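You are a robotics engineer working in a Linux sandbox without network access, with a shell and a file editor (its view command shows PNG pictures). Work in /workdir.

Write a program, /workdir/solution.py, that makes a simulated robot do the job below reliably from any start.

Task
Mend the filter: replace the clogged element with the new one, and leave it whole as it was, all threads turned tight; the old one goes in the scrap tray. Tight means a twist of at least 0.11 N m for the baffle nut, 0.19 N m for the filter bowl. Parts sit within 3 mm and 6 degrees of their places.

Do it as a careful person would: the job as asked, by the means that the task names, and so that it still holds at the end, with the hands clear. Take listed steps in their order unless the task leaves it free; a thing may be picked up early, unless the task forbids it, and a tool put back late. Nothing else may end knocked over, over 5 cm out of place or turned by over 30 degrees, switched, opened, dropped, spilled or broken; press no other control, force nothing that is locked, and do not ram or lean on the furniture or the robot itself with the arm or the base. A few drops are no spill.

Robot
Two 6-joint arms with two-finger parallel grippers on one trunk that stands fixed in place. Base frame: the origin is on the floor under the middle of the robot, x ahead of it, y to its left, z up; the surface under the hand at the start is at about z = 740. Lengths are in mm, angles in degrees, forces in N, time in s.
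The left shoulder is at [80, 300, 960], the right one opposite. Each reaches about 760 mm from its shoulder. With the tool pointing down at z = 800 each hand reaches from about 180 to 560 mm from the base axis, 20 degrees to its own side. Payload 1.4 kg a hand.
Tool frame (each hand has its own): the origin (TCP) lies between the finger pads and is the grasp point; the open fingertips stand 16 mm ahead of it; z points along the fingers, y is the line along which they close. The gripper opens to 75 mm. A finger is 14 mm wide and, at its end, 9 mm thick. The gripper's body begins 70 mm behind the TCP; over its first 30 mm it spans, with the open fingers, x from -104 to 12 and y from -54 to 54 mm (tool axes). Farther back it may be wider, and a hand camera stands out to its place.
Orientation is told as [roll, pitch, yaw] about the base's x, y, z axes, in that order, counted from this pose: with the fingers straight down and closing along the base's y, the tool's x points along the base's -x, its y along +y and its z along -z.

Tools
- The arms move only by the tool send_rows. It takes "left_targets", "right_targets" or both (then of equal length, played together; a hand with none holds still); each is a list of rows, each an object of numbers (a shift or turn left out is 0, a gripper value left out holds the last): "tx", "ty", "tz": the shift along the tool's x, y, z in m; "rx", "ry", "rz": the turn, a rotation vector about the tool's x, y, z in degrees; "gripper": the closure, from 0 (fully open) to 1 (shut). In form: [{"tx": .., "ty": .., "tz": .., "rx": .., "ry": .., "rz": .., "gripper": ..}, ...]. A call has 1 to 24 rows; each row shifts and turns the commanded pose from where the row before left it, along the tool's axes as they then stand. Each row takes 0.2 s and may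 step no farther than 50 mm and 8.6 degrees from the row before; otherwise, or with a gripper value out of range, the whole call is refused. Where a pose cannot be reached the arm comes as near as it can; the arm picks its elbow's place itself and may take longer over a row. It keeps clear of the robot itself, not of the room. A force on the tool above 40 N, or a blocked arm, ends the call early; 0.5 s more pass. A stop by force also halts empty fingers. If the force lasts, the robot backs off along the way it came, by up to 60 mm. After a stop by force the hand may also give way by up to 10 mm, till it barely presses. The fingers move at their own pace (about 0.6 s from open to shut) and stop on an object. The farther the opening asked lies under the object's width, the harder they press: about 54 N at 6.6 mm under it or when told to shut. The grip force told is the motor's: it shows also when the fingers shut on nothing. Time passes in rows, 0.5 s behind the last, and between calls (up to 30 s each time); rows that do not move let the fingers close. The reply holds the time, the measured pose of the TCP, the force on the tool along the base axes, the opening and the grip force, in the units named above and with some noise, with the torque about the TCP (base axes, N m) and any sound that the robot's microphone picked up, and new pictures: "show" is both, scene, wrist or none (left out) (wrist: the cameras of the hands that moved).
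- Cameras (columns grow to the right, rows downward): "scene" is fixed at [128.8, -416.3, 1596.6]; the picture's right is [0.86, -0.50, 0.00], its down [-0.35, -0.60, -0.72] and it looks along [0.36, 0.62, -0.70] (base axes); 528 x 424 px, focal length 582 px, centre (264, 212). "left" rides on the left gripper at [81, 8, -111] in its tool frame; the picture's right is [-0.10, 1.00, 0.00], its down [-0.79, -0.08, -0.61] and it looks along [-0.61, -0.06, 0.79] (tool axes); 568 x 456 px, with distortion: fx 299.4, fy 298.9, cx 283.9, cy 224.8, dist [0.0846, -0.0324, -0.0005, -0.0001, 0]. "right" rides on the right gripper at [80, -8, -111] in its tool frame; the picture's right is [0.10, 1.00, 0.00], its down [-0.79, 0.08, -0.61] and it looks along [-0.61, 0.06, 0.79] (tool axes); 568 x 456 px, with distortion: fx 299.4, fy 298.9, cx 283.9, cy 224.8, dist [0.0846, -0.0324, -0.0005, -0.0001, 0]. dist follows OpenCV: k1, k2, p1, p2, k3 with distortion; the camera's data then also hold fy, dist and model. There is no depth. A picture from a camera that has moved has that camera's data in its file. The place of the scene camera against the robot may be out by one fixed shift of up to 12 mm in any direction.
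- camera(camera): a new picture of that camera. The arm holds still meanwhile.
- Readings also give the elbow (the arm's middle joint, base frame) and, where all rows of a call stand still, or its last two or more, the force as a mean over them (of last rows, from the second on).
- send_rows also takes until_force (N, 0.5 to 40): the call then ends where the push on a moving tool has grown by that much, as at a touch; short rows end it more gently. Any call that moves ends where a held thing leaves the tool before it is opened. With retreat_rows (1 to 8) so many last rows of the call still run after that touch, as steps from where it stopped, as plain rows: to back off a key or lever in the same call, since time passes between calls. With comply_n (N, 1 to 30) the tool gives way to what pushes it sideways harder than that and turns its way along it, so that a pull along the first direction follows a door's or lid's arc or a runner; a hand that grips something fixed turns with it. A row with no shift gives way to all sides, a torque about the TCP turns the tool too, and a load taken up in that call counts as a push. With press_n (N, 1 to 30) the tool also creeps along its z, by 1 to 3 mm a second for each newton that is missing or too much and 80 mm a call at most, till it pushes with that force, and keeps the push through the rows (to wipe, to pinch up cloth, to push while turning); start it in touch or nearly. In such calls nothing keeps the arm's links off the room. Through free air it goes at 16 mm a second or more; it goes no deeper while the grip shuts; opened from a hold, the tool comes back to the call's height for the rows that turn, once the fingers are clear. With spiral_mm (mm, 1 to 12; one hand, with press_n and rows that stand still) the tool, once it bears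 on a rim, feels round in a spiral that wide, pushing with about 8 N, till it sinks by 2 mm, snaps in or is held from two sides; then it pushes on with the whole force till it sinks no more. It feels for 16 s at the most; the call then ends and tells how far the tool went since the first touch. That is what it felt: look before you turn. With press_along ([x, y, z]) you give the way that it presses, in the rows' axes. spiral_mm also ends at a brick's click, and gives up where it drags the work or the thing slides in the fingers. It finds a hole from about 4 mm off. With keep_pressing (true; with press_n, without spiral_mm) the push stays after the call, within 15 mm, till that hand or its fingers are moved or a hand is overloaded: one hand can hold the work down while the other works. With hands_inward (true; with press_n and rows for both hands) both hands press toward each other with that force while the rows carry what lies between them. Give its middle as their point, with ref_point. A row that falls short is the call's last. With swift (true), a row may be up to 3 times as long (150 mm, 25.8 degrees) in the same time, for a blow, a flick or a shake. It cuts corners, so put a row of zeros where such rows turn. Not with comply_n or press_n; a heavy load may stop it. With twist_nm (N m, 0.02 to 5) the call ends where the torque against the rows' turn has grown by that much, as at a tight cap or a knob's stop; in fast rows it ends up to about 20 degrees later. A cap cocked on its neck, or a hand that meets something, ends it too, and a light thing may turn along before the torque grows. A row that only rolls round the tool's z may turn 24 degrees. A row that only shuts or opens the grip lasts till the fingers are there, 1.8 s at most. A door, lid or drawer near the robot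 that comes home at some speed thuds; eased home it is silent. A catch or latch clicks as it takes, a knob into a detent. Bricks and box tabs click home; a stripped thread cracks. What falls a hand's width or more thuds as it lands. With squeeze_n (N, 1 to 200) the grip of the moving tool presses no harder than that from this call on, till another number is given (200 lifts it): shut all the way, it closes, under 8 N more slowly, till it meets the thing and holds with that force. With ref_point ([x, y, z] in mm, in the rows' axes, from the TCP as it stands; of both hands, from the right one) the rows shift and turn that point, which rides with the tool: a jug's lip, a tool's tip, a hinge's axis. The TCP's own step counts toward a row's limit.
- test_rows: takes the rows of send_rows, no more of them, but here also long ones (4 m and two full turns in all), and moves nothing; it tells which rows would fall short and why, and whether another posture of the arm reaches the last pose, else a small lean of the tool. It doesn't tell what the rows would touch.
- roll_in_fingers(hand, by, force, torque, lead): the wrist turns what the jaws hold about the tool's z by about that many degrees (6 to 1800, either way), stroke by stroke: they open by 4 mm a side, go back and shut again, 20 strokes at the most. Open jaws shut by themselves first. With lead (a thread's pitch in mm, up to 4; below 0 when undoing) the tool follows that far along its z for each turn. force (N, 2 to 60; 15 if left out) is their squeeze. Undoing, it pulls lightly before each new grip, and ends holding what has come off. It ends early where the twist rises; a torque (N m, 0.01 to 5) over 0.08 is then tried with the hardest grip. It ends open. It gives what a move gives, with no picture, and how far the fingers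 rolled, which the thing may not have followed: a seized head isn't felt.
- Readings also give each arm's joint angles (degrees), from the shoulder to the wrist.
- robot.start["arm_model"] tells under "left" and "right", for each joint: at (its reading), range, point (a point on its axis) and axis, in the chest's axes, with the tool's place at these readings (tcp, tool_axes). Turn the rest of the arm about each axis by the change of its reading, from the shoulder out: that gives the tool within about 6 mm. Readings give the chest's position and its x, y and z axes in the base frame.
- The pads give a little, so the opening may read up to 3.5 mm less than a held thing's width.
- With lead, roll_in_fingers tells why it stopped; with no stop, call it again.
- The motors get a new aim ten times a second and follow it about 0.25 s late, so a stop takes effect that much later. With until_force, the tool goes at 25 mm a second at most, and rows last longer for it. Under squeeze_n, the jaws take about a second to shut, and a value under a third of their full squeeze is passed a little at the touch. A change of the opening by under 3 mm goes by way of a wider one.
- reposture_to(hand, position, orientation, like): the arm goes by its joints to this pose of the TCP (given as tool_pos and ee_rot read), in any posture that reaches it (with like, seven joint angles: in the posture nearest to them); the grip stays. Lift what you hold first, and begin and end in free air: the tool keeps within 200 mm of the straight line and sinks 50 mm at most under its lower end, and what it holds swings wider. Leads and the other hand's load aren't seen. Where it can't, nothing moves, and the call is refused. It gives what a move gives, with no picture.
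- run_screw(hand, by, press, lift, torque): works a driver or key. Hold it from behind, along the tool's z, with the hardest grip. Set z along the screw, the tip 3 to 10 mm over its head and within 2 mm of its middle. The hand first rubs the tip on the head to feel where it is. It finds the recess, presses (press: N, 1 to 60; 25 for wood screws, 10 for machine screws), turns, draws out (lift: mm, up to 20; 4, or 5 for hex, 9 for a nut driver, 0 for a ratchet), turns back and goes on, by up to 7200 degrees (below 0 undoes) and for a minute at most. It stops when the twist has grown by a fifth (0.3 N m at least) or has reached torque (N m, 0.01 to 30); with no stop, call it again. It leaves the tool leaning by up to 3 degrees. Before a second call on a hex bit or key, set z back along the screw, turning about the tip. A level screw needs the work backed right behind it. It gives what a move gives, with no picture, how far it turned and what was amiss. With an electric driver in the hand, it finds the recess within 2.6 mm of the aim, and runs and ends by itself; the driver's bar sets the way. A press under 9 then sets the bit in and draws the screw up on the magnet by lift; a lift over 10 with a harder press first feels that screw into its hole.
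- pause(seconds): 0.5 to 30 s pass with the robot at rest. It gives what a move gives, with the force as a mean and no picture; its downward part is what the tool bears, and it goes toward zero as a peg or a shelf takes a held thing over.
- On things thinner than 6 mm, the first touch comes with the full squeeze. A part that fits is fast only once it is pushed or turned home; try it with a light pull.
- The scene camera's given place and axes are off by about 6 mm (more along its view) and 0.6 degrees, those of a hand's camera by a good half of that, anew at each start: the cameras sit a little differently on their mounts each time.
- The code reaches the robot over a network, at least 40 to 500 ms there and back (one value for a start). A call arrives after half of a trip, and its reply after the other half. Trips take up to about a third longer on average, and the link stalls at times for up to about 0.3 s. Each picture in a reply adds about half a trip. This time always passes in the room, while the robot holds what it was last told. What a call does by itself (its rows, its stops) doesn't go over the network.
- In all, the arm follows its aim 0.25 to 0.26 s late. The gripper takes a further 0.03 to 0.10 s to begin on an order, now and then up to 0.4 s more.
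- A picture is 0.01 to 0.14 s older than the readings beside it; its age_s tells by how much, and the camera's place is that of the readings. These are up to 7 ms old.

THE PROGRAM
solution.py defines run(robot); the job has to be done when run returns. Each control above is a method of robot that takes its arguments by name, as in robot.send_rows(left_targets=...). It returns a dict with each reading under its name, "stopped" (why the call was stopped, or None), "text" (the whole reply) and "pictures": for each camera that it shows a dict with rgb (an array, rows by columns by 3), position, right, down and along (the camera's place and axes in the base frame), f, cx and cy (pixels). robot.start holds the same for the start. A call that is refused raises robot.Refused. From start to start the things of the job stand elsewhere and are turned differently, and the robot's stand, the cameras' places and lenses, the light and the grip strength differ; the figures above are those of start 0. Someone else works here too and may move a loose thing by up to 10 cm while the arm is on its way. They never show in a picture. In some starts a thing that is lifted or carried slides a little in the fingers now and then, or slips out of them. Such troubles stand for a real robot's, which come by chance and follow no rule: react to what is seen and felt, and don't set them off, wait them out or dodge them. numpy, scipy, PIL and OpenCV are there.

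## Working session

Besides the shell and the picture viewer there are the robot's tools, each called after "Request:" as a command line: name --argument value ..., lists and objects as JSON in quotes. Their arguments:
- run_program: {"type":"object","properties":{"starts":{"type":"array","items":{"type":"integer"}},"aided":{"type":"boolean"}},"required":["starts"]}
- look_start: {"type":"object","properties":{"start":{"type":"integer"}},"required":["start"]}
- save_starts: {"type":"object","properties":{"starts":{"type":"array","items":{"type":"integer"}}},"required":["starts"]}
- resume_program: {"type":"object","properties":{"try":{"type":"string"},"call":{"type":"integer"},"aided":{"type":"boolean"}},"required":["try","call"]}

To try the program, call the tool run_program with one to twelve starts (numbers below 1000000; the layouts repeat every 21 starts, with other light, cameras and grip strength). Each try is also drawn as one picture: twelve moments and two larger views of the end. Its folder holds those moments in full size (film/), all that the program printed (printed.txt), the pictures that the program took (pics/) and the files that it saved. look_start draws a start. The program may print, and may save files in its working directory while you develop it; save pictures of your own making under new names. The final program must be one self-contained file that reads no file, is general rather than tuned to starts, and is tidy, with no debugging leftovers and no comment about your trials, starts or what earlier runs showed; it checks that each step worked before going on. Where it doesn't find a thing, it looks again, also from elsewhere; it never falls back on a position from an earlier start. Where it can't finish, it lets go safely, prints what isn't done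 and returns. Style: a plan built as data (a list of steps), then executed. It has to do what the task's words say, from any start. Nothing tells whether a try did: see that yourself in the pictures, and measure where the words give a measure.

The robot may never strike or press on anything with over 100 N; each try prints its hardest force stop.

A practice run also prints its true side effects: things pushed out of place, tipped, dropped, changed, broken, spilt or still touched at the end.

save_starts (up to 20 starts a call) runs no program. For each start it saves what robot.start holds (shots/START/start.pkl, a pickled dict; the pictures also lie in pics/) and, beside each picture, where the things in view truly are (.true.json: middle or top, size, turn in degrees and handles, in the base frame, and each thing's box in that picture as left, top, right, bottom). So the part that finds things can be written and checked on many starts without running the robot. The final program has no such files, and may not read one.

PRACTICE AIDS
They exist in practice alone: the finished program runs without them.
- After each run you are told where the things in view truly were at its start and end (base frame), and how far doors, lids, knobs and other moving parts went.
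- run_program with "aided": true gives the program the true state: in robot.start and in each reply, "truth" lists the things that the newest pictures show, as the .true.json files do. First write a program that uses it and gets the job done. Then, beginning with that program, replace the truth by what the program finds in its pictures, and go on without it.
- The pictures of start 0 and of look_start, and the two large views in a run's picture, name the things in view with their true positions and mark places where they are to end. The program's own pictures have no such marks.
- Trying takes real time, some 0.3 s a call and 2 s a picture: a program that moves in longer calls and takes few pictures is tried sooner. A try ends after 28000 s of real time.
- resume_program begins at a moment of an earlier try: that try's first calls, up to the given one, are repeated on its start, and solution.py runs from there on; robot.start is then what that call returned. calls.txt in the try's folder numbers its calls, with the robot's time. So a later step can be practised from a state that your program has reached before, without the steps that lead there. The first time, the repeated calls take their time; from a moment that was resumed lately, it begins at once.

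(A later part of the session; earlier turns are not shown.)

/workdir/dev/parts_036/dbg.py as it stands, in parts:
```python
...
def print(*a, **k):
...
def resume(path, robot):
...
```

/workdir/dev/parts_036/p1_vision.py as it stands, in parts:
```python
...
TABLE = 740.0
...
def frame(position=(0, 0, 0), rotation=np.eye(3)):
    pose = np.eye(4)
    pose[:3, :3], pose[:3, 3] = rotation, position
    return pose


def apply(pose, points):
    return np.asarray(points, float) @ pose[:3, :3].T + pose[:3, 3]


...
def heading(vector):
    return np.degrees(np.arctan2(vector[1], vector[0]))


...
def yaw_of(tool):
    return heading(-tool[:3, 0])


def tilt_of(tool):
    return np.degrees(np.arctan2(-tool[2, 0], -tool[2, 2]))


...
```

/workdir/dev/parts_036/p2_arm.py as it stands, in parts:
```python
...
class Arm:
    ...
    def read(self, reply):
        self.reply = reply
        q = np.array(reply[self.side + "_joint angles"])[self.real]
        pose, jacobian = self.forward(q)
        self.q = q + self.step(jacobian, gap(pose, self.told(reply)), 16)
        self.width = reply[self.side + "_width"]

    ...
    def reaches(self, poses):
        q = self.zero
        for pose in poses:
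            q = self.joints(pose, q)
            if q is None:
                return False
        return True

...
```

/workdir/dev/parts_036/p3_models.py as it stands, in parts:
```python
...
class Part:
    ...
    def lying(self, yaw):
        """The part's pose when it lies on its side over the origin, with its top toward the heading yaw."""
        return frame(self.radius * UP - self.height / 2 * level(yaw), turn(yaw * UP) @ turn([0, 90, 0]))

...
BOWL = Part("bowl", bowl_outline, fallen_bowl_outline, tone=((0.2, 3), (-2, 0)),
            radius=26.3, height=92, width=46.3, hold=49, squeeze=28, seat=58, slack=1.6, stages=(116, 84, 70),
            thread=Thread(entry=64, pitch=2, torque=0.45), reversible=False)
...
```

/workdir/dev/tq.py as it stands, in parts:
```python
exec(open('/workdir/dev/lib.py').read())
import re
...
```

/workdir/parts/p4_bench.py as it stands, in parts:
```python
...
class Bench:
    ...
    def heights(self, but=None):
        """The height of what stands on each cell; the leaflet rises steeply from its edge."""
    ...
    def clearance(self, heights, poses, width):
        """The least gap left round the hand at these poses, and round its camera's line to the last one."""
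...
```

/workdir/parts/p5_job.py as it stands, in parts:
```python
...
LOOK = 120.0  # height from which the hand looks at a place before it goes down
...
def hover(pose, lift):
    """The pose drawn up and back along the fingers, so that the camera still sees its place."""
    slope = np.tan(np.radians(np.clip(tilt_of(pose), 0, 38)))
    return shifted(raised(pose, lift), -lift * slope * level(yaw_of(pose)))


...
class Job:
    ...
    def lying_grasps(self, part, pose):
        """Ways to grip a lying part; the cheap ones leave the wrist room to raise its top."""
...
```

```bash
cd /workdir && sed -n 1,300p parts/p5_job.py
```

```text
# ------------------------------------------------------------------ the job

SWING = 65.0  # half of a turning stroke
TRAVEL = 180.0  # height over the table at which the tool clears everything but the leaflet
CARRY = 145.0  # the same for the foot of a held part
LOOK = 120.0  # height from which the hand looks at a place before it goes down
SURVEY = [(450, 100), (450, -70), (450, 270), (450, -240), (330, 0), (560, 150), (560, -150), (330, 180), (330, -180)]


def raised(pose, lift):
    """The pose drawn straight up; a backward lean, which strains the wrist, eases on the way."""
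    return shifted(pose, lift * UP) @ frame(rotation=turn([0, np.clip(tilt_of(pose), -0.2 * lift, 0), 0]))


def hover(pose, lift):
    """The pose drawn up and back along the fingers, so that the camera still sees its place."""
    slope = np.tan(np.radians(np.clip(tilt_of(pose), 0, 38)))
    return shifted(raised(pose, lift), -lift * slope * level(yaw_of(pose)))


def orbit(pose, centre, by, rise=0.0):
    """Poses that turn the tool about the upright through centre."""
    count = int(abs(by) / 7.3) + 1
    return [frame(centre + share * rise * UP, turn(share * by * UP)) @ frame(-centre) @ pose
            for share in np.arange(1, count + 1) / count]


class Job:
    """The actions of the plan. Each one skips what is done already, so that a step can be tried again."""

    def __init__(self, robot):
        self.robot = robot
        self.arms = [Arm(robot, side) for side in ("left", "right")]
        self.bench = Bench()
        self.worker = None  # the arm that turns the threads
        self.active = None  # the arm that is over the bench
        self.lost = None  # a part whose place is unknown
        self.misfit = None  # a part that is on the filter, but not as it should be

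    @property
    def axis(self):
        return self.bench.filter[:3, 3]

    def holder(self, part):
        return next((arm for arm in self.arms if arm.load is part), None)

    # ---- moving about

    def rest(self, arm):
        self.travel(arm, tool_at([235, arm.outward * 355, TABLE + 260], 0, 15))
        self.active = None

    def make_room(self, arm):
        """Gives the bench to one arm at a time."""
        if self.active not in (None, arm):
            self.rest(self.active)
        self.active = arm

    def travel(self, arm, goal, **options):
        """Goes up, across and down to the goal, turning the hand the way that the wrist can."""
        self.make_room(arm)
        start = arm.pose
        height = TABLE + max([TRAVEL] + [CARRY + start[2, 3] - solid[:, 2].min() for solid in arm.load_solids()])
        lift, drop = max(height - start[2, 3], 0), max(height - goal[2, 3], 0)
        ends = raised(start, lift) if arm.load else hover(start, lift), hover(goal, drop)
        point = np.mean([end[:3, 3] for end in ends], 0)
        swing = np.mean([wrapped(yaw_of(end) - arm.radial(end[:3, 3])) for end in ends])
        middle = tool_at(point, arm.radial(point) + swing, np.mean([tilt_of(end) for end in ends]))
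        arm.move(ends[0], middle, ends[1], goal, speed=30, **options)

    def best_pose(self, part, options):
        """Of (cost, arm, pose), the arm and pose that leave the most room round the hand and can be reached."""
        heights = self.bench.heights(part)
        rated = []
        for cost, arm, pose in options:
            poses = [hover(pose, lift) for lift in (LOOK, 45, 0)]
            room = self.bench.clearance(heights, poses, part.opening)
            if room > 2:
                rated.append((cost - min(room, 25), arm, poses))
        for merit, arm, poses in sorted(rated, key=lambda option: option[0]):
            path = [hover(poses[-1], TRAVEL - part.hold)] + poses + [shifted(poses[-1], 30 * UP)]
            if arm.reaches(path):
                self.make_room(arm)
                if arm.keeps_clear(path + [shifted(pose, [-8, -20 * arm.outward, 0]) for pose in path]):
                    note_text(f"best_pose {arm.side} merit {merit:.1f} at {poses[-1][:3, 3]} yaw {yaw_of(poses[-1]):.0f} tilt {tilt_of(poses[-1]):.0f}")
                    return arm, poses[-1]
        return None

    # ---- looking

    def locate(self, arm, reach=14, firm=False):
        """Takes a picture and corrects the arm's readings by where it shows the filter."""
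        shot, place = arm.look(firm), self.bench.filter
        cover = [apply(inv(place), solid) for solid in arm.load_solids()]
        outline = capped_outline if BOWL in self.bench.fitted else lambda eye: filter_outline(eye, cover)
        for wide in (reach, 44):
            if arm.locate(shot, outline, place, wide):
                return shot
        raise Trouble("the filter isn't where it was")

    def peer(self, point):
        """A picture of the table round the point from high above, or None where no arm gets there."""
        for arm in sorted(self.arms, key=lambda arm: apart(arm.pivots[0], point) - 120 * (arm is self.active)):
            yaw = arm.radial(point)
            pose = tool_at(np.r_[point[:2], TABLE + 250] - 100 * level(yaw), yaw, 15)
            if pose[0, 3] > 250 and arm.reaches([pose]):
                self.travel(arm, pose)
                shot = arm.look()
                if arm.mount_share < 0.9 and arm.width > 70:
                    arm.find_fingers(shot)
                if self.bench.filter is not None:
                    arm.locate(shot, whole_outline if BOWL in self.bench.fitted else filter_outline,
                               self.bench.filter, 36)
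                    shot.hide([apply(self.bench.filter, drum(32, 0, 160))])
                    self.bench.add(shot)
                    self.bench.update(shot)
                return shot
        return None

    def hunt(self, name, spot_it, hint=None):
        """Looks round the bench, nearest to the hint first, till spot_it finds the thing in a picture."""
        points = [np.array([x, y, TABLE]) for x, y in SURVEY]
        if hint is not None:
            points = [hint] + sorted(points, key=lambda point: apart(point, hint))
        for point in points:
            shot = self.peer(point)
            found = None if shot is None else spot_it(shot)
            if found is not None:
                return found
        raise Trouble(f"the {name} can't be found")

    def find(self, part):
        """Looks for a loose part, enters it in the map and tells its pose."""
        bench = self.bench
        pose = self.hunt(part.name, lambda shot: spot_part(shot, part, fallen=True), bench.spots.get(part))
        bench.spots[part] = part.spot_under(pose)
        note_text(f"found {part.name} at {bench.spots[part]} axis {pose[:3, 2]}")
        if part is CLOGGED and bench.in_tray(bench.spots[part]):
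            bench.scrapped.append(part)
        return pose

    def on_filter(self, shot, part, height):
        """The part's pose in the filter's frame, if the picture shows it there near that height."""
        front = turn(heading(self.axis - shot.pose[:3, 3]) * UP)
        fit = fit_near(shot, part.outline, frame(self.axis + height * UP, front), [1.5, 1.5, 4, 1.5, 1.5, 0.01])
        return frame(-self.axis) @ fit.pose if fit.share > 0.53 else None

    # ---- the survey

    def get_ready(self):
        for arm in self.arms:
            arm.sync()
            arm.move(shifted(arm.pose, [-30, 0, 70]))
            self.rest(arm)
            arm.find_fingers(arm.look())

    def find_filter(self):
        if self.bench.filter is None:
            self.bench.filter = self.hunt("filter", spot_filter)

    def map_bench(self):
        """Maps the table round the filter, and finds the tray and the new element."""
        bench = self.bench
        for offset in ((-40, 150, 0), (-70, 0, 0), (-40, -150, 0)):
            shot = self.peer(apply(bench.filter, offset))
            if shot is not None:
                tray, element = bench.spot_tray(shot), spot_part(shot, ELEMENT)
                bench.tray = bench.tray if tray is None else tray
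                if element is not None:
                    bench.spots[ELEMENT] = element[:3, 3]
        if bench.tray is None:
            bench.tray = self.hunt("scrap tray", bench.spot_tray)
        if ELEMENT not in bench.spots:
            self.find(ELEMENT)

    def choose_worker(self):
        """Of the arms that can turn the threads, the one nearer to the tray does the work."""
        able = [arm for arm in self.arms if self.can_fit(arm, BOWL, TILT) and self.can_fit(arm, NUT, TILT)]
        if not able:
            raise Trouble("no arm reaches round the filter")
        self.worker = min(able, key=lambda arm: apart(arm.pivots[0], self.bench.tray[:3, 3]))

    def can_fit(self, arm, part, tilt):
        """Whether the arm can bring the part down onto the filter, and swing it round if it has a thread."""
        radial = arm.radial(self.axis)
        down = [part.grasp(self.axis + z * UP, radial, tilt) for z in (130, part.seat)]
        return arm.reaches(down) and (not part.thread or all(
            arm.reaches(orbit(down[-1], self.axis, sense * (SWING + 3))) for sense in (-1, 1)))

    # ---- taking and setting down

    def confirm_grip(self, arm, part):
        if abs(arm.width - part.width) > 5:
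            self.lost = part
            raise Trouble(f"the fingers missed the {part.name}")

    def close_on(self, arm, part, pose):
        arm.jaws(0, part.squeeze)
        self.confirm_grip(arm, part)
        arm.take_up(part, pose)

    def standing_grasps(self, part, spot):
        """Ways to grip a standing part; the dear ones only serve to bring it to a better place."""
        options = []
        for arm, (tilt, cost) in product(self.arms, ((TILT, 0), (20, 7), (38, 12), (0, 60), (-12, 60), (-25, 60))):
            if tilt <= 0 or self.can_fit(arm, part, tilt) and (not part.thread or self.can_fit(arm, part, TILT)):
                options += [(cost + 0.05 * abs(swing) + 6 * (arm is not self.worker), arm,
                             part.grasp(spot, arm.radial(spot) + swing, tilt)) for swing in range(-90, 91, 15)]
        return options

    def lying_grasps(self, part, pose):
        """Ways to grip a lying part; the cheap ones leave the wrist room to raise its top."""
        middle, options = apply(pose, part.height / 2 * UP), []
        for arm, side, tilt in product(self.arms, (1, -1), range(-35, 46, 10)):
            yaw = heading(side * pose[:3, 2])
            strain = min(abs(tilt + 90 * top - EASY_TILT) for top in ((1, -1) if part.reversible else (side,)))
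            options.append((3 * strain + 0.1 * abs(wrapped(yaw - arm.radial(middle))), arm,
                            tool_at(middle, yaw, tilt) @ frame(-7 * UP)))
        return options

    def pick_up(self, part, pose):
        """Lifts a part from the table, correcting the way down by what the camera sees."""
        options = self.standing_grasps(part, pose[:3, 3]) if is_upright(pose) else self.lying_grasps(part, pose)
        choice = self.best_pose(part, options)
        if choice is None:
            raise Trouble(f"no hand can get at the {part.name}")
        arm, grasp = choice
        self.travel(arm, hover(grasp, LOOK), jaws=part.opening)
        arm.sync()
        for lift in (part.height - part.hold + 30, 0, None):
            fit = resting(arm.look(), part, pose)
            if fit is not None:
                grasp, pose = fit.pose @ inv(pose) @ grasp, fit.pose
            elif lift is not None:
                raise Trouble(f"the {part.name} has been moved")
            if lift is None:
                arm.trim(np.zeros(3), grasp[:3, 3] + UP, within=1.2, tries=3)
            else:
                arm.move(shifted(hover(grasp, lift), 4 * UP), speed=12 if lift else 7)
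        self.close_on(arm, part, pose)
        del self.bench.spots[part]
        arm.move(shifted(arm.pose, 25 * UP), speed=10)
        arm.look()

    def fetch(self, part):
        """Gets a loose part well into a hand; one that lies or has shifted is stood up and taken anew.

        What crowds it is put elsewhere first.
        """
        bench = self.bench
        for _ in range(6):
            arm = self.holder(part)
            if part in bench.fitted + bench.scrapped or (arm and arm.grips_well):
                return
            self.empty_hands()
            pose = self.find(part)
            if part not in bench.scrapped:
                other = bench.crowder(part)
                self.pick_up(other or part, self.find(other) if other else pose)
        raise Trouble(f"the {part.name} doesn't stay in the fingers")

    def lower_onto(self, arm, spot, yaw, lean, surface):
        """Stands the held part on the spot, if that is still free, and draws back."""
        part = arm.load
        self.travel(arm, hover(arm.holding_at(spot, yaw, lean), LOOK))
        for lift in (60, 8):
            shot = arm.look()
            shot.hide(arm.load_solids())
            if lift > 50 and arm.grip_seen and not shows_only(shot, surface, disc(spot, part.radius + 8)):
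                return False
            arm.move(hover(arm.holding_at(spot, yaw, lean), lift), speed=15)
        arm.move(arm.holding_at(spot - 4 * UP, yaw, lean), speed=4)
        arm.let_go(part.opening)
        arm.move(hover(arm.pose, 80), speed=15)
        return True

    def set_down(self, arm, spots, surface):
        """Stands the held part on the first of the spots that will do, and sees that it stays there.

        Where the wrist can't raise it far enough, it is laid down crosswise, for a better grasp.
        """
        part, tries = arm.load, 3
        for (lean, cost), spot in product(((0, 0.05), (12, 0.05), (22, 0.05), (90, -0.5)), spots):
            radial = arm.radial(spot)
            choice = self.best_pose(part, [(cost * abs(swing), arm, arm.holding_at(spot, radial + swing, lean))
                                           for swing in range(-90, 91, 15)])
            if choice and self.lower_onto(arm, spot, yaw_of(choice[1]), lean, surface):
                fit = resting(arm.look(), part, frame(spot))
                self.bench.spots[part] = spot if fit is None else fit.pose[:3, 3]
                if fit is None:
                    raise Trouble(f"the {part.name} doesn't stand where it was put")
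                return True
            tries -= choice is not None
            if not tries:
                break
        return False

    def set_aside(self, part):
```

```bash
cd /workdir && sed -n 300,600p parts/p5_job.py; cat parts/p6_plan.py
```

```text
    def set_aside(self, part):
        arm = self.holder(part)
        if arm and not self.set_down(arm, self.bench.free_spots(part, arm.pivots[0]), "table"):
            raise Trouble(f"there is no room for the {part.name}")

    def empty_hands(self):
        for arm in self.arms:
            if arm.load:
                self.set_aside(arm.load)

    def scrap(self, part):
        bench, arm = self.bench, self.holder(part)
        if part in bench.scrapped:
            return
        spots = [apply(bench.tray, (x, y, z)) for z in (4, 25) for x in (0, -25, 25) for y in (0, -12, 12)]
        if not self.set_down(arm, spots, "tray"):
            bench.tray = self.hunt("scrap tray", bench.spot_tray, bench.tray[:3, 3])
            raise Trouble("the tray wasn't where the hand could get at it")
        bench.scrapped.append(part)

    # ---- taking parts off the filter

    def grasp_on_filter(self, arm, part, height, swing=0.0):
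        return part.grasp(self.axis + height * UP, arm.radial(self.axis) + swing)

    def reach_for(self, part):
        """Brings the open fingers round a part on the filter, and tells at what height it sits."""
        arm = self.worker
        height = part.seat
        self.travel(arm, hover(self.grasp_on_filter(arm, part, height), 75), jaws=part.opening)
        arm.sync()
        for lift in (30, 0):
            pose = self.on_filter(self.locate(arm, 30), part, height)
            if part.thread and pose is not None:
                height = np.clip(pose[2, 3], part.seat, part.thread.entry)
            arm.move(hover(self.grasp_on_filter(arm, part, height), lift), speed=12)
        self.locate(arm)
        return height

    def regrip(self, part, height, swing):
        """Opens the fingers and swings them round the part; returns the pose for the next grip."""
        arm = self.worker
        grasp = self.grasp_on_filter(arm, part, height, swing)
        arm.load = None
        arm.move(grasp, jaws=part.opening if arm.width < part.opening - 5 else None)
        return grasp

    def recentre(self, grasp):
        """Between strokes: corrects the readings if enough of the filter shows, and centres the open fingers."""
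        self.worker.sync()
        with suppress(Trouble):
            self.locate(self.worker)
        self.worker.trim(np.zeros(3), grasp[:3, 3], within=1.2, tries=2)

    def is_free(self, arm):
        """Pulls lightly at the gripped part, and more where in doubt; one that is off its thread comes along."""
        before = arm.pose
        for lift, fast, free in ((8, -np.inf, 5.5), (16, 4, 7.5), (24, 8, 8)):
            arm.follow([shifted(before, (lift - 4) * UP), shifted(before, lift * UP)])
            rise = arm.pose[2, 3] - before[2, 3]
            note_text(f"rise {rise:.1f}")
            if rise > free:
                return True
            if rise < fast:
                break
        arm.follow([before], wait=1)
        return False

    def unscrew(self, part, height):
        arm, thread = self.worker, part.thread
        rise = thread.pitch * 2 * SWING / 360
        for stroke in range(int(1.6 * (thread.entry - part.seat) / rise)):
            grasp = self.regrip(part, height, -SWING)
            if stroke % 4 == 0:
                self.recentre(grasp)
            arm.follow(orbit(grasp, self.axis, 2 * SWING, rise), wait=1, jaws=0, squeeze=part.squeeze)
            self.confirm_grip(arm, part)
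            height = min(height + rise, thread.entry)
            if height > thread.entry - 1.5:
                arm.take_up(part, frame(self.axis + height * UP))
                if self.is_free(arm):
                    return
        raise Trouble(f"the {part.name} doesn't come off")

    def lift_off(self, arm):
        """Draws a part that is free up the filter's axis, swinging the hand back once it is off its thread."""
        self.bench.mark(arm.load, fitted=False)
        if arm.grips_well and apart(arm.foot, self.axis) < 10:
            clear = max(arm.foot[2] - TABLE, arm.load.seat + 16)
            arm.move(arm.holding_at(self.axis + clear * UP, yaw_of(arm.pose)),
                     arm.holding_at(self.axis + 128 * UP, arm.radial(self.axis)), speed=8)

    def take_off(self, part):
        """Frees a part from the filter and lifts it clear."""
        arm = self.worker
        if part not in self.bench.fitted:
            return
        height = self.reach_for(part)
        if part.thread:
            self.unscrew(part, height)
        else:
            arm.trim(np.zeros(3), self.grasp_on_filter(arm, part, height)[:3, 3], within=1.0)
            self.close_on(arm, part, frame(self.axis + height * UP))
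        self.lift_off(arm)
        with suppress(Trouble):
            self.locate(arm)

    # ---- putting parts on the filter

    def take_off_misfit(self, part):
        if self.misfit is part:
            self.take_off(part)
            self.misfit = None

    def foot_of(self, arm, reach=14, firm=True):
        """Looks at the held part and the filter; tells where the part's foot is from the filter's origin."""
        self.locate(arm, reach, firm)
        note_text(f"foot {arm.foot - self.axis}")
        note_truth(self.robot)
        if not arm.grips_well:
            raise Trouble(f"the {arm.load.name} has shifted in the fingers")
        return arm.foot - self.axis

    def centre_at(self, arm, height, yaw, within):
        """Lowers the held part to just over that height and brings it onto the filter's axis."""
        arm.move(arm.holding_at(self.axis + (height + 2) * UP, yaw), speed=5)
        for _ in range(3):
            foot = self.foot_of(arm)
            if norm(foot[:2]) < within:
                return
            if norm(foot[:2]) > 12:
                raise Trouble(f"the {arm.load.name} has caught on the filter")
            arm.trim(arm.grip[:3, 3], self.axis + min(foot[2], height + 2) * UP, tries=1)

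    def feel_in(self, arm, yaw):
        """Sinks the held part, and slides it across the axis under a light push till it has dropped in.

        The picture tells least along the line of sight, so the slides keep near that line. A threaded
        part that stays centred passes in the end even if it looks too high, since a turn will tell.
        """
        part = arm.load
        rest = part.thread.entry if part.thread else part.seat
        arm.sink(self.foot_of(arm)[2] - rest + 1.5)
        for overshoot in (3, 4, 5, 6, None):
            foot = self.foot_of(arm)
            off = foot * [1, 1, 0]
            slack = part.slack if overshoot else np.inf if part.thread else part.slack + 0.7
            if norm(off) < 2.5 and foot[2] < rest + slack:
                return True
            if norm(off) > 5 or overshoot is None:
                return False
            way = off + 0.7 * np.sign(off @ level(yaw)) * level(yaw)
            middle = self.axis + max(rest, foot[2] - 2) * UP
            arm.follow([arm.holding_at(middle - way / norm(way) * beyond, yaw)
                        for beyond in np.linspace(0, overshoot, 4)], push=1.0)

    def start_thread(self, arm, yaw):
        """Turns the seated part under a light push; tells whether its thread has taken."""
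        start = arm.holding_at(self.axis + arm.load.thread.entry * UP, yaw)
        arm.follow(orbit(start, self.axis, arm.radial(self.axis) - SWING - yaw), push=2.0)
        return not self.is_free(arm)

    def put_on(self, part):
        """Lowers the held part onto the filter till it rests there, centred, or its thread has taken."""
        arm = self.holder(part)
        if arm is None:
            return
        if part.thread:
            self.worker = arm
        radial = arm.radial(self.axis)
        yaw = radial + (10 if part.thread else np.clip(wrapped(heading(self.bench.filter[:3, 0]) - radial), -25, 25))
        self.travel(arm, hover(arm.holding_at(self.axis + 70 * UP, yaw), 80))
        arm.sync()
        self.foot_of(arm, 30, firm=False)
        arm.move(arm.holding_at(self.axis + 132 * UP, yaw), speed=12, wait=0)
        for stages in [part.stages] + [part.stages[-1:]] * 3:
            for height in stages:
                self.centre_at(arm, height, yaw, 1.4 if height == stages[-1] else 2.5)
            if self.feel_in(arm, yaw) and (not part.thread or self.start_thread(arm, yaw)):
                self.bench.mark(part, fitted=True)
                return
            above = self.axis + (stages[-1] + 6) * UP
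            arm.move(*[arm.holding_at(above, to) for to in (yaw_of(arm.pose), yaw)], speed=5)
        raise Trouble(f"the {part.name} doesn't go into its place")

    def run_down(self, part):
        """Turns the part down, with a grip so light that it slips before the thread could strip."""
        arm, thread = self.worker, part.thread
        drop = thread.pitch * 2 * SWING / 360
        height = thread.entry - drop / 2 if arm.load else self.reach_for(part)
        for stroke in range(int((height - part.seat) / drop - 0.6)):
            grasp = self.regrip(part, height, SWING)
            if stroke % 4 == 0:
                self.recentre(grasp)
            arm.follow(orbit(grasp, self.axis, -2 * SWING, -drop), jaws=0, squeeze=10)
            self.confirm_grip(arm, part)
            height -= drop
            if arm.twist > 0.15:
                return

    def tighten(self, part):
        """Turns on in short steps till the thread resists with the full torque."""
        arm = self.worker
        for _ in range(7):
            grasp = self.regrip(part, part.seat + 0.5, SWING)
            self.recentre(grasp)
            arm.jaws(0, part.squeeze)
            self.confirm_grip(arm, part)
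            left = 2 * SWING
            while left > 0:
                step = min(18 if arm.twist < 0.1 else 8 if arm.twist < 0.2 else 4, left)
                poses = orbit(grasp, self.axis, -step)
                arm.follow(poses, wait=3)
                grasp, left = poses[-1], left - step
                if arm.twist > part.thread.torque:
                    return
        self.misfit = part
        raise Trouble(f"the {part.name} doesn't get tight")

    def leave_seated(self, part):
        """Lets go of a part on the filter and sees that it sits in its place."""
        arm = self.active
        arm.let_go(part.opening)
        if part.thread:
            self.regrip(part, part.seat + 1, 0)
        arm.move(hover(arm.pose, 14), speed=8)
        pose = self.on_filter(self.locate(arm), part, part.seat)
        note_text(f"seated {None if pose is None else pose[:3, 3]}")
        note_truth(self.robot)
        if pose is None or norm(pose[:2, 3]) > 2.5 or abs(pose[2, 3] - part.seat) > 2:
            self.misfit = part
            raise Trouble(f"the {part.name} doesn't sit in its place")

    # ---- after a trouble

    def recover(self):
        """Frees the hand at work, keeping hold of what is loose and letting go of what is fast."""
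        arm = self.active
        if arm is None:
            return
        arm.read(self.robot.pause(seconds=1))
        arm.sync()
        part = arm.load
        if part and arm.width < part.width - 7:
            self.lost, arm.load = part, None
            self.bench.spots[part] = np.r_[arm.pose[:2, 3], TABLE]
        elif part:
            arm.look()
            if apart(arm.foot, self.axis) < 10 and arm.foot[2] < TABLE + 122:
                if self.is_free(arm):
                    self.lift_off(arm)
                else:
                    self.bench.mark(part, fitted=True)
                    arm.load = None
        if arm.load is None:
            arm.jaws(min(max(arm.width + 25, 55), 75))
            if apart(arm.pose[:3, 3], self.axis) < 25:
                arm.move(tool_at(arm.pose[:3, 3], arm.radial(self.axis), TILT))

    def trace(self):
        """Finds where a part went that is not in the fingers: back onto the filter, or onto the table."""
        part, bench, arm = self.lost, self.bench, self.worker
        if part is None:
            return
        self.travel(arm, hover(self.grasp_on_filter(arm, part, part.seat), 75), jaws=75)
        bench.mark(part, fitted=self.on_filter(self.locate(arm, 30), part, part.seat + 3) is not None)
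        if part in bench.fitted:
            self.misfit = part
            bench.spots.pop(part, None)
        else:
            self.find(part)
        self.lost = None

    def finish(self):
        """Stands down what a hand still holds, and takes the hand away."""
        self.empty_hands()
        if self.active:
            self.rest(self.active)


# ------------------------------------------------------------------ the plan

@dataclass(frozen=True)
class Step:
    name: str
    actions: tuple
    parts: tuple = ()


PUT_ON = (Job.take_off_misfit, Job.fetch, Job.put_on)
SCREW_ON = PUT_ON + (Job.run_down, Job.tighten, Job.leave_seated)
PLAN = [
    Step("survey the bench", (Job.get_ready, Job.find_filter, Job.map_bench, Job.choose_worker)),
    Step("unscrew the bowl", (Job.take_off, Job.set_aside), (BOWL,)),
    Step("unscrew the baffle nut", (Job.take_off, Job.set_aside), (NUT,)),
    Step("scrap the clogged element", (Job.take_off, Job.fetch, Job.scrap), (CLOGGED,)),
    Step("fit the new element", PUT_ON + (Job.leave_seated,), (ELEMENT,)),
    Step("screw the baffle nut on", SCREW_ON, (NUT,)),
    Step("screw the bowl on", SCREW_ON, (BOWL,)),
    Step("take the hands away", (Job.finish,)),
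]
TRIES = 6


def carry_out(job, step):
    """Does a step, with further tries after a trouble; tells whether it is done."""
    for attempt in range(TRIES):
        try:
            for action in (Job.recover, Job.trace) if attempt else ():
                action(job)
            for action in step.actions:
                note_action(job, step, action)
                action(job, *step.parts)
            return True
        except (Trouble, job.robot.Refused) as trouble:
            print(f"Trouble at '{step.name}': {trouble}.")
    return False


def run(robot):
    job = Job(robot)
    for number, step in enumerate(PLAN):
        if not carry_out(job, step):
            carry_out(job, Step("let go safely", (Job.recover, Job.finish)))
            print("Not done: " + "; ".join(left.name for left in PLAN[number:]) + ".")
            return
    print("The filter is mended.")
```

```bash
cd /workdir && cat parts/dbg.py dev/drop.py dev/whole.py; ls runs | tail -30; ls runs/037_start65
```

```text
import pickle, os
np.set_printoptions(precision=2, suppress=True, linewidth=220)
LOG = []
SHOTS = []
QUIET = [False]
_print = print


def print(*a, **k):
    if __name__ == "<run_path>":
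        with open("debug.txt", "a") as f:
            _print(*a, file=f)
        if not str(a[0]).startswith(("Trouble", "Not done", "The ", "FAILED")):
            return
    _print(*a, **k)


def note(arm, reply):
    h = arm.side
    r = {k: v for k, v in reply.items() if k not in ("pictures", "arm_model")}
    LOG.append(dict(side=h, q=arm.q.copy(), aim=arm.aim_q.copy(), pose=arm.pose, reply=r, error=arm.error.copy()))
    extra = [x for x in reply["text"].split("\n") if not x.startswith(("left_", "right_", "time", "chest", "left joints", "right joints"))]
    if not QUIET[0] or extra or reply["stopped"]:
        print(f"  {arm.robot.count} t={reply['time']:.1f} {h[0]} p={arm.pose[:3, 3]} lead={arm.aim_q - arm.q} F={reply[h + '_force']} T={reply[h + '_ft_torque']} w={arm.width} g={reply[h + '_grasp_force']}", reply["stopped"] or "", extra or "")


def note_shot(arm, shot):
    shot.index = len(SHOTS)
    with open("shots.bin", "ab") as f:
        pickle.dump((cv2.imencode(".png", shot.rgb)[1], cv2.imencode(".png", shot.hidden)[1]), f)
    SHOTS.append(dict(side=arm.side, shot=dict(vars(shot), surfaces=None, channels=None, rgb=None, hidden=None), q=arm.q.copy(), width=arm.width, mount=arm.mount, told=arm.forward(arm.q)[0], pose=arm.pose, time=arm.reply["time"], truth=getattr(arm.robot, "last_truth", None), fits=[]))


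def note_fit(name, fit):
    if fit.share > .5 or name != "near": print(f"  fit#{getattr(fit.shot, 'index', -1)} {name} x={fit.x} share={fit.share:.2f} n={fit.count} merit={fit.merit:.2f}")
    if hasattr(fit.shot, "index"):
        SHOTS[fit.shot.index]["fits"].append((name, fit.view(fit.x), getattr(fit, "debug", None), fit.share))


class Spy:
    def __init__(self, robot):
        self.robot, self.start, self.Refused = robot, robot.start, robot.Refused
        self.last_truth = robot.start.get("truth")
        self.count = 0

    def __getattr__(self, name):
        def call(**kw):
            r = getattr(self.robot, name)(**kw)
            self.count += 1
            if "truth" in r:
                self.last_truth = r["truth"]
            return r
        return call


def truth(robot, name):
    for t in robot.last_truth or []:
        if t["name"] == name and "centre" in t:
            return t


def show_truth(robot, *names):
    for n in names:
        t = truth(robot, n)
        if t:
            print("  TRUTH", n, t["centre"], "yaw", t["yaw"], "tilt", t["tilt"], t["foot_top_z"])


def dump(**more):
    pickle.dump(dict(log=LOG, shots=SHOTS, **more), open("log.pkl", "wb"))


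def checkpoint(name, robot, state):
    class P(pickle.Pickler):
        def persistent_id(self, o):
            if o is robot: return ("robot", "")
            if isinstance(o, Part): return ("global", next(k for k in ("BOWL", "NUT", "CLOGGED", "ELEMENT") if globals()[k] is o))
            if isinstance(o, type) and o.__name__ in CLASSES: return ("global", o.__name__)
    with open(f"cp_{name}.pkl", "wb") as f:
        P(f).dump((robot.count, state))
    print(f"CHECKPOINT {name} call {robot.count}")


def resume(path, robot):
    import glob
    class U(pickle.Unpickler):
        def persistent_load(self, k):
            return robot if k[0] == "robot" else globals()[k[1]]
    count, state = U(open(glob.glob("/workdir/runs/" + path)[0], "rb")).load()
    if robot is not None:
        robot.count = count
    return state


CLASSES = ("Arm", "Job", "Bench")


def restore(path, robot):
    import glob
    robot.count, state = pickle.load(open(glob.glob("/workdir/runs/" + path)[0], "rb"))
    def build(o):
        if isinstance(o, dict) and "__class__" in o:
            new = object.__new__(globals()[o["__class__"]])
            vars(new).update({k: build(v) for k, v in o.items() if k != "__class__"}, robot=robot)
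            return new
        return {k: build(v) for k, v in o.items()} if isinstance(o, dict) else [build(v) for v in o] if isinstance(o, list) else o
    return build(state)


def note_text(text):
    print("   ", text)


def note_truth(robot):
    print("  TRUTH", *[f"{t['name']} {t['centre']} y{t['yaw']} t{t['tilt']} {t['foot_top_z']} |" for t in robot.last_truth or [] if "centre" in t and t["name"] in ("baffle nut", "filter bowl", "element", "clogged element") and t["centre"][2] > 795])


def note_action(job, step, action):
    import time
    name = f"{PLAN.index(step) if step in PLAN else 99}_{action.__name__}"
    print("=====", step.name, name, "t =", max(a.reply["time"] for a in job.arms), "wall", time.strftime("%H:%M:%S"), "cpu %.0f" % time.process_time(), "MB", __import__("resource").getrusage(0).ru_maxrss // 1024)
    checkpoint(name + (f"_{job.robot.count}" if os.path.exists(f"cp_{name}.pkl") else ""), job.robot, job)


RNG = np.random.default_rng()
DROPPED = set()


def dropper(key, kind):
    def drop(job, part):
        if key in DROPPED:
            return
        DROPPED.add(key)
        arm = job.holder(part)
        spots = job.bench.free_spots(part, arm.pivots[0])[:10]
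        for _ in range(60):
            spot = spots[RNG.integers(len(spots))]
            tilt, z = {0: (RNG.choice([10, 50]), 140), 1: (-22, 45 + part.hold), 2: (72, 125)}[kind]
            pose = tool_at(spot + z * UP, arm.radial(spot) + RNG.uniform(-70, 70), tilt)
            if arm.reaches([hover(pose, 60), pose]) and job.bench.clearance(job.bench.heights(part), [hover(pose, 60), pose], 60) > 10 and arm.keeps_clear([hover(pose, 60), pose]):
                job.travel(arm, pose)
                arm.load = None
                arm.jaws(75)
                arm.jaws(0)
                arm.load = part
                print(f"The drop {key} at {spot} tilt {tilt}")
                raise Trouble("dropped on purpose")
    return drop


def report(job, part):
    arm = job.holder(part)
    print(f"The {part.name} is back in the hand: {None if arm is None else (inv(arm.grip)[:3, 3], round(tilt_of(inv(arm.grip))))}")


def drops(part, kinds):
    return [Step(f"drop {part.name} {i}", (Job.fetch, dropper((part.name, i), k), report), (part,)) for i, k in enumerate(kinds)]


def crowd(job, part):
    """Stands the bowl close beside the element."""
    if ("crowd", job.step_key) in DROPPED: return
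    DROPPED.add(("crowd", job.step_key))
    arm, b = job.holder(BOWL), job.bench
    spots = [b.spots[ELEMENT] * [1, 1, 0] + TABLE * UP + RNG.uniform(52, 75) * level(a) for a in RNG.uniform(0, 360, 30)]
    spots = [s for s in spots if apart(s, job.axis) > 110 and s[0] > 300 and not b.in_tray(s, 40)]
    print("The crowding:", job.set_down(arm, spots, "table"), b.spots.get(BOWL), b.spots[ELEMENT])


def to_chest(job, part):
    if ("chest", job.step_key) in DROPPED: return
    DROPPED.add(("chest", job.step_key))
    job.empty_hands()
    pose = job.find(part)
    job.standing_grasps = lambda part, spot: [o for o in Job.standing_grasps(job, part, spot) if tilt_of(o[2]) < -20]
    try:
        job.pick_up(part, pose)
    finally:
        del job.standing_grasps
    arm = job.holder(part)
    spots = [np.array([x, RNG.uniform(-130, -85), TABLE]) for x in np.arange(RNG.uniform(195, 235), 260, 5)]
    print("The chest spot:", job.set_down(arm, spots, "table"), job.bench.spots.get(part))


def key(k):
    def set_key(job, part): job.step_key = k
    return set_key


def aside(part):
    return [Step("aside", (Job.set_aside,), (part,))]


def off(part):
    return [Step("off " + part.name, (Job.take_off,), (part,))]


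def run(robot):
    import zlib
    el = [t for t in robot.start["truth"] if t["name"] == "element" and "centre" in t]
    mode = min(MODES, key=lambda m: norm(np.array(m[:2]) - el[0]["centre"][:2]))[2] if el else "c"
    plans = dict(e=drops(ELEMENT, (1, 2, 0, 1)) + aside(ELEMENT),
                 b=off(BOWL) + drops(BOWL, (1, 2, 0, 2)) + aside(BOWL),
                 n=off(BOWL) + aside(BOWL) + off(NUT) + drops(NUT, (0, 1)) + aside(NUT) + off(CLOGGED) + drops(CLOGGED, (1, 0)) + PLAN[3:4])
    plans["c"] = off(BOWL) + sum([[Step("get bowl", (Job.fetch,), (BOWL,)), Step("crowd", (key(k), crowd), (BOWL,)), Step("get element", (Job.fetch, report, Job.set_aside), (ELEMENT,))] for k in range(3)], [])
    plans["h"] = sum([[Step("chest", (key(k), to_chest), (ELEMENT,)), Step("get element", (Job.fetch, report, Job.set_aside), (ELEMENT,))] for k in range(3)], [])
    PLAN[:] = PLAN[:1] + plans[mode]
    print("The mode is", mode)
    try:
        real_run(Spy(robot))
    finally:
        dump()


MODES = [(517, 20, "c"), (461, 63, "h"), (556, -30, "b"), (283, -1, "h"), (571, 8, "e"), (533, -249, "c"), (401, -158, "c"), (448, -176, "b"),
         (356, 65, "b"), (369, -175, "e"), (509, -205, "n"), (319, -92, "b")]


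real_run = run


def run(robot):
    try:
        real_run(Spy(robot))
    finally:
        dump()
034_start42
034_start45
034_start46
034_start53
035_start0
035_start1
036_start105
036_start106
036_start107
036_start108
036_start109
036_start110
036_start111
036_start112
036_start113
036_start114
036_start115
036_start116
037_start63
037_start64
037_start65
037_start66
037_start67
037_start68
037_start69
037_start70
037_start71
037_start72
037_start73
037_start74
calls.txt
cp_0_choose_worker.pkl
cp_0_find_filter.pkl
cp_0_get_ready.pkl
cp_0_map_bench.pkl
cp_1_take_off.pkl
cp_2_drop.pkl
cp_2_fetch.pkl
cp_2_fetch_68.pkl
cp_2_fetch_73.pkl
cp_2_fetch_78.pkl
cp_2_fetch_83.pkl
cp_2_fetch_88.pkl
cp_99_finish.pkl
cp_99_recover.pkl
debug.txt
film
film.png
log.pkl
pics
printed.txt
shots.bin
solution.py
```

```bash
cd /workdir && cat runs/037_start65/printed.txt | cut -c1-250 | tail -40; echo; cat runs/037_start70/printed.txt | cut -c1-250| tail -40; grep -n "found\|best_pose\|would meet" runs/037_start65/debug.txt | cut -c1-250 | tail -20; grep -n "found\|best_pose\|would meet" runs/037_start70/debug.txt | cut -c1-250 | tail -20
```

```text
The mode is b
The drop ('bowl', 0) at [425. 270. 740.] tilt -22
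Trouble at 'drop bowl 0': dropped on purpose.
Trouble at 'drop bowl 0': no hand can get at the bowl.
Trouble at 'drop bowl 0': no hand can get at the bowl.
Trouble at 'drop bowl 0': no hand can get at the bowl.
Trouble at 'drop bowl 0': no hand can get at the bowl.
Trouble at 'drop bowl 0': no hand can get at the bowl.
Not done: drop bowl 0; drop bowl 1; drop bowl 2; drop bowl 3; aside.

The mode is b
The drop ('bowl', 0) at [415. 250. 740.] tilt -22
Trouble at 'drop bowl 0': dropped on purpose.
Trouble at 'drop bowl 0': no hand can get at the bowl.
Trouble at 'drop bowl 0': no hand can get at the bowl.
Trouble at 'drop bowl 0': no hand can get at the bowl.
Trouble at 'drop bowl 0': no hand can get at the bowl.
Trouble at 'drop bowl 0': no hand can get at the bowl.
Not done: drop bowl 0; drop bowl 1; drop bowl 2; drop bowl 3; aside.
124:    found bowl at [445.39 297.78 739.22] axis [0.58 0.82 0.  ]
138:    found bowl at [445.26 298.23 739.17] axis [0.57 0.82 0.  ]
156:    found bowl at [453.37 295.46 730.99] axis [0.62 0.79 0.  ]
175:    found bowl at [452.8  295.38 731.97] axis [0.62 0.78 0.  ]
192:    found bowl at [449.6  296.92 734.55] axis [0.6 0.8 0. ]
210:    found bowl at [452.94 295.56 731.67] axis [0.62 0.78 0.  ]
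134:    found bowl at [430.61 225.32 739.64] axis [ 0.35 -0.94  0.  ]
149:    found bowl at [430.12 224.96 739.66] axis [ 0.34 -0.94  0.  ]
164:    found bowl at [430.04 224.92 739.27] axis [ 0.35 -0.94  0.  ]
184:    found bowl at [429.81 224.96 739.58] axis [ 0.35 -0.94  0.  ]
204:    found bowl at [429.8  225.14 739.65] axis [ 0.35 -0.94  0.  ]
222:    found bowl at [429.64 225.18 739.77] axis [ 0.35 -0.94  0.  ]
```

View /workdir/runs/037_start65/film.png

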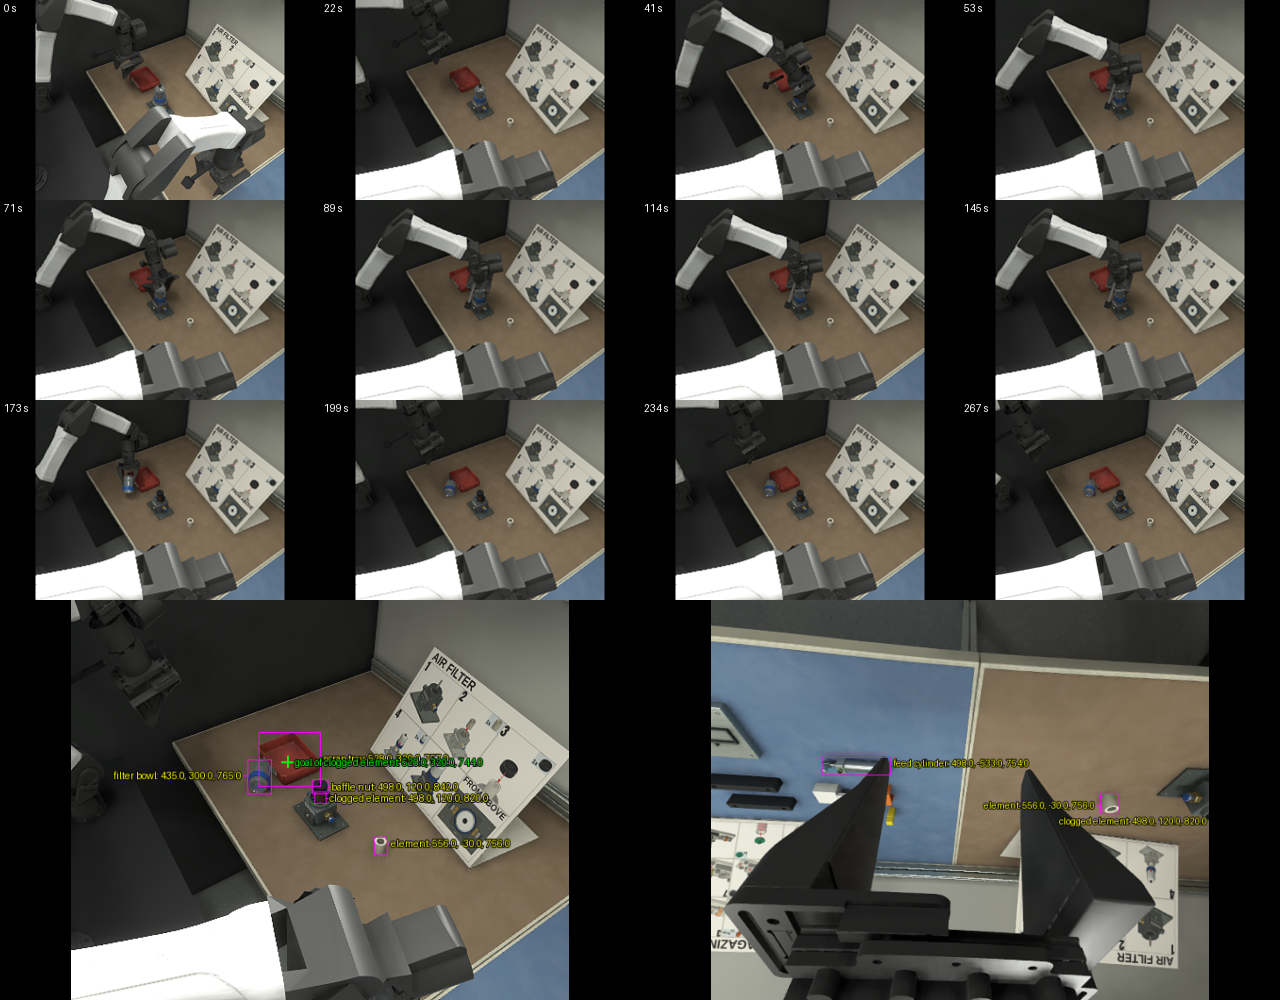

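```bash
cd /workdir && cat > dev/o5.py <<'EOF'
exec(open('/workdir/dev/lib.py').read())
for run in ('037_start65','037_start70'):
    cps=sorted(glob.glob(f'/workdir/runs/{run}/cp_2_fetch_*.pkl'))
    job=resume(cps[0].replace('/workdir/runs/',''),None)
    b=job.bench
    print(run,'tray',b.tray[:3,3],heading(b.tray[:3,0]),'spots',{p.name:s for p,s in b.spots.items()})
    spot,ax={'037_start65':((445.4,297.8),(0.58,0.82)),'037_start70':((430.3,225.1),(0.35,-0.94))}[run]
    pose=frame([*spot,TABLE])@BOWL.lying(heading(ax))
    print(' in tray frame',apply(inv(b.tray),apply(pose,[[0,0,0],[0,0,46],[0,0,92]])))
    H=b.heights(BOWL)
    for cost,arm,g in job.lying_grasps(BOWL,pose):
        poses=[hover(g,l) for l in (LOOK,45,0)]
        if arm.side=='left': print('  ',arm.side,'cost %.0f yaw %.0f tilt %.0f'%(cost,yaw_of(g),tilt_of(g)),'room',[round(b.clearance(H,poses,w),1) for w in (75,62,56)],arm.reaches(poses))
EOF
python3 dev/o5.py; ls runs/037_start65/pics | tail -5; ls runs/037_start70/pics | tail -5
```

```text
037_start65 tray [537.5 315.  740. ] 90.0 spots {'new element': array([555.41, -35.  , 739.44]), 'bowl': array([445.39, 297.78, 739.22])}
 in tray frame [[-54.76 118.66  26.3 ]
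 [-17.2   92.1   26.3 ]
 [ 20.36  65.54  26.3 ]]
   left cost 135 yaw 55 tilt -35 room [np.float64(-10.6), np.float64(-9.6), np.float64(-9.0)] False
   left cost 165 yaw 55 tilt -25 room [np.float64(-9.5), np.float64(-10.3), np.float64(-8.1)] True
   left cost 195 yaw 55 tilt -15 room [np.float64(-9.8), np.float64(-10.1), np.float64(-7.3)] True
   left cost 225 yaw 55 tilt -5 room [np.float64(-9.0), np.float64(-8.5), np.float64(-6.4)] True
   left cost 255 yaw 55 tilt 5 room [np.float64(-8.6), np.float64(-6.7), np.float64(-5.0)] True
   left cost 285 yaw 55 tilt 15 room [np.float64(-8.1), np.float64(-5.8), np.float64(-3.3)] True
   left cost 315 yaw 55 tilt 25 room [np.float64(-8.0), np.float64(-4.5), np.float64(-2.4)] True
   left cost 345 yaw 55 tilt 35 room [np.float64(-7.3), np.float64(-3.2), np.float64(-1.2)] True
   left cost 375 yaw 55 tilt 45 room [np.float64(-6.9), np.float64(-2.5), np.float64(-0.0)] True
   left cost 423 yaw -125 tilt -35 room [np.float64(-5.1), np.float64(-0.3), np.float64(2.3)] False
   left cost 393 yaw -125 tilt -25 room [np.float64(-5.1), np.float64(-0.1), np.float64(2.5)] False
   left cost 363 yaw -125 tilt -15 room [np.float64(-5.1), np.float64(-0.1), np.float64(2.4)] False
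   left cost 333 yaw -125 tilt -5 room [np.float64(-6.1), np.float64(-0.7), np.float64(1.4)] False
   left cost 303 yaw -125 tilt 5 room [np.float64(-6.8), np.float64(-1.8), np.float64(0.5)] False
   left cost 273 yaw -125 tilt 15 room [np.float64(-6.8), np.float64(-2.7), np.float64(-0.2)] False
   left cost 243 yaw -125 tilt 25 room [np.float64(-7.5), np.float64(-3.4), np.float64(-1.5)] False
   left cost 213 yaw -125 tilt 35 room [np.float64(-8.1), np.float64(-4.9), np.float64(-2.7)] False
   left cost 183 yaw -125 tilt 45 room [np.float64(-7.9), np.float64(-6.1), np.float64(-3.7)] False
037_start70 tray [530.  267.5 740. ] 90.0 spots {'new element': array([ 456.33, -176.26,  738.15]), 'bowl': array([430.61, 225.32, 739.64])}
 in tray frame [[  0.71 115.75  26.3 ]
 [-42.4   99.7   26.3 ]
 [-85.51  83.65  26.3 ]]
   left cost 135 yaw -70 tilt -35 room [np.float64(-18.0), np.float64(-18.0), np.float64(-18.0)] True
   left cost 165 yaw -70 tilt -25 room [np.float64(-8.8), np.float64(-2.7), np.float64(-2.1)] True
   left cost 195 yaw -70 tilt -15 room [np.float64(-8.1), np.float64(-2.1), np.float64(0.8)] True
   left cost 225 yaw -70 tilt -5 room [np.float64(-6.8), np.float64(-1.4), np.float64(1.4)] True
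   left cost 255 yaw -70 tilt 5 room [np.float64(-6.3), np.float64(-0.3), np.float64(2.2)] True
   left cost 285 yaw -70 tilt 15 room [np.float64(-5.1), np.float64(0.3), np.float64(3.1)] True
   left cost 315 yaw -70 tilt 25 room [np.float64(-4.3), np.float64(1.2), np.float64(3.8)] True
   left cost 345 yaw -70 tilt 35 room [np.float64(-3.8), np.float64(1.9), np.float64(4.7)] True
   left cost 375 yaw -70 tilt 45 room [np.float64(-3.0), np.float64(2.5), np.float64(5.2)] True
   left cost 423 yaw 110 tilt -35 room [np.float64(-1.3), np.float64(4.5), np.float64(7.1)] False
   left cost 393 yaw 110 tilt -25 room [np.float64(-1.7), np.float64(4.4), np.float64(7.2)] False
   left cost 363 yaw 110 tilt -15 room [np.float64(-2.0), np.float64(3.9), np.float64(6.7)] False
   left cost 333 yaw 110 tilt -5 room [np.float64(-2.6), np.float64(3.4), np.float64(6.3)] False
   left cost 303 yaw 110 tilt 5 room [np.float64(-3.0), np.float64(2.9), np.float64(5.6)] False
   left cost 273 yaw 110 tilt 15 room [np.float64(-3.3), np.float64(2.3), np.float64(5.1)] False
   left cost 243 yaw 110 tilt 25 room [np.float64(-8.2), np.float64(-8.2), np.float64(-8.2)] False
   left cost 213 yaw 110 tilt 35 room [np.float64(-20.7), np.float64(-20.7), np.float64(-20.7)] False
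   left cost 183 yaw 110 tilt 45 room [np.float64(-33.2), np.float64(-33.2), np.float64(-33.2)] False
107_left.png
113_left.json
113_left.png
119_left.json
119_left.png
112_left.png
118_left.json
118_left.png
124_left.json
124_left.png
```

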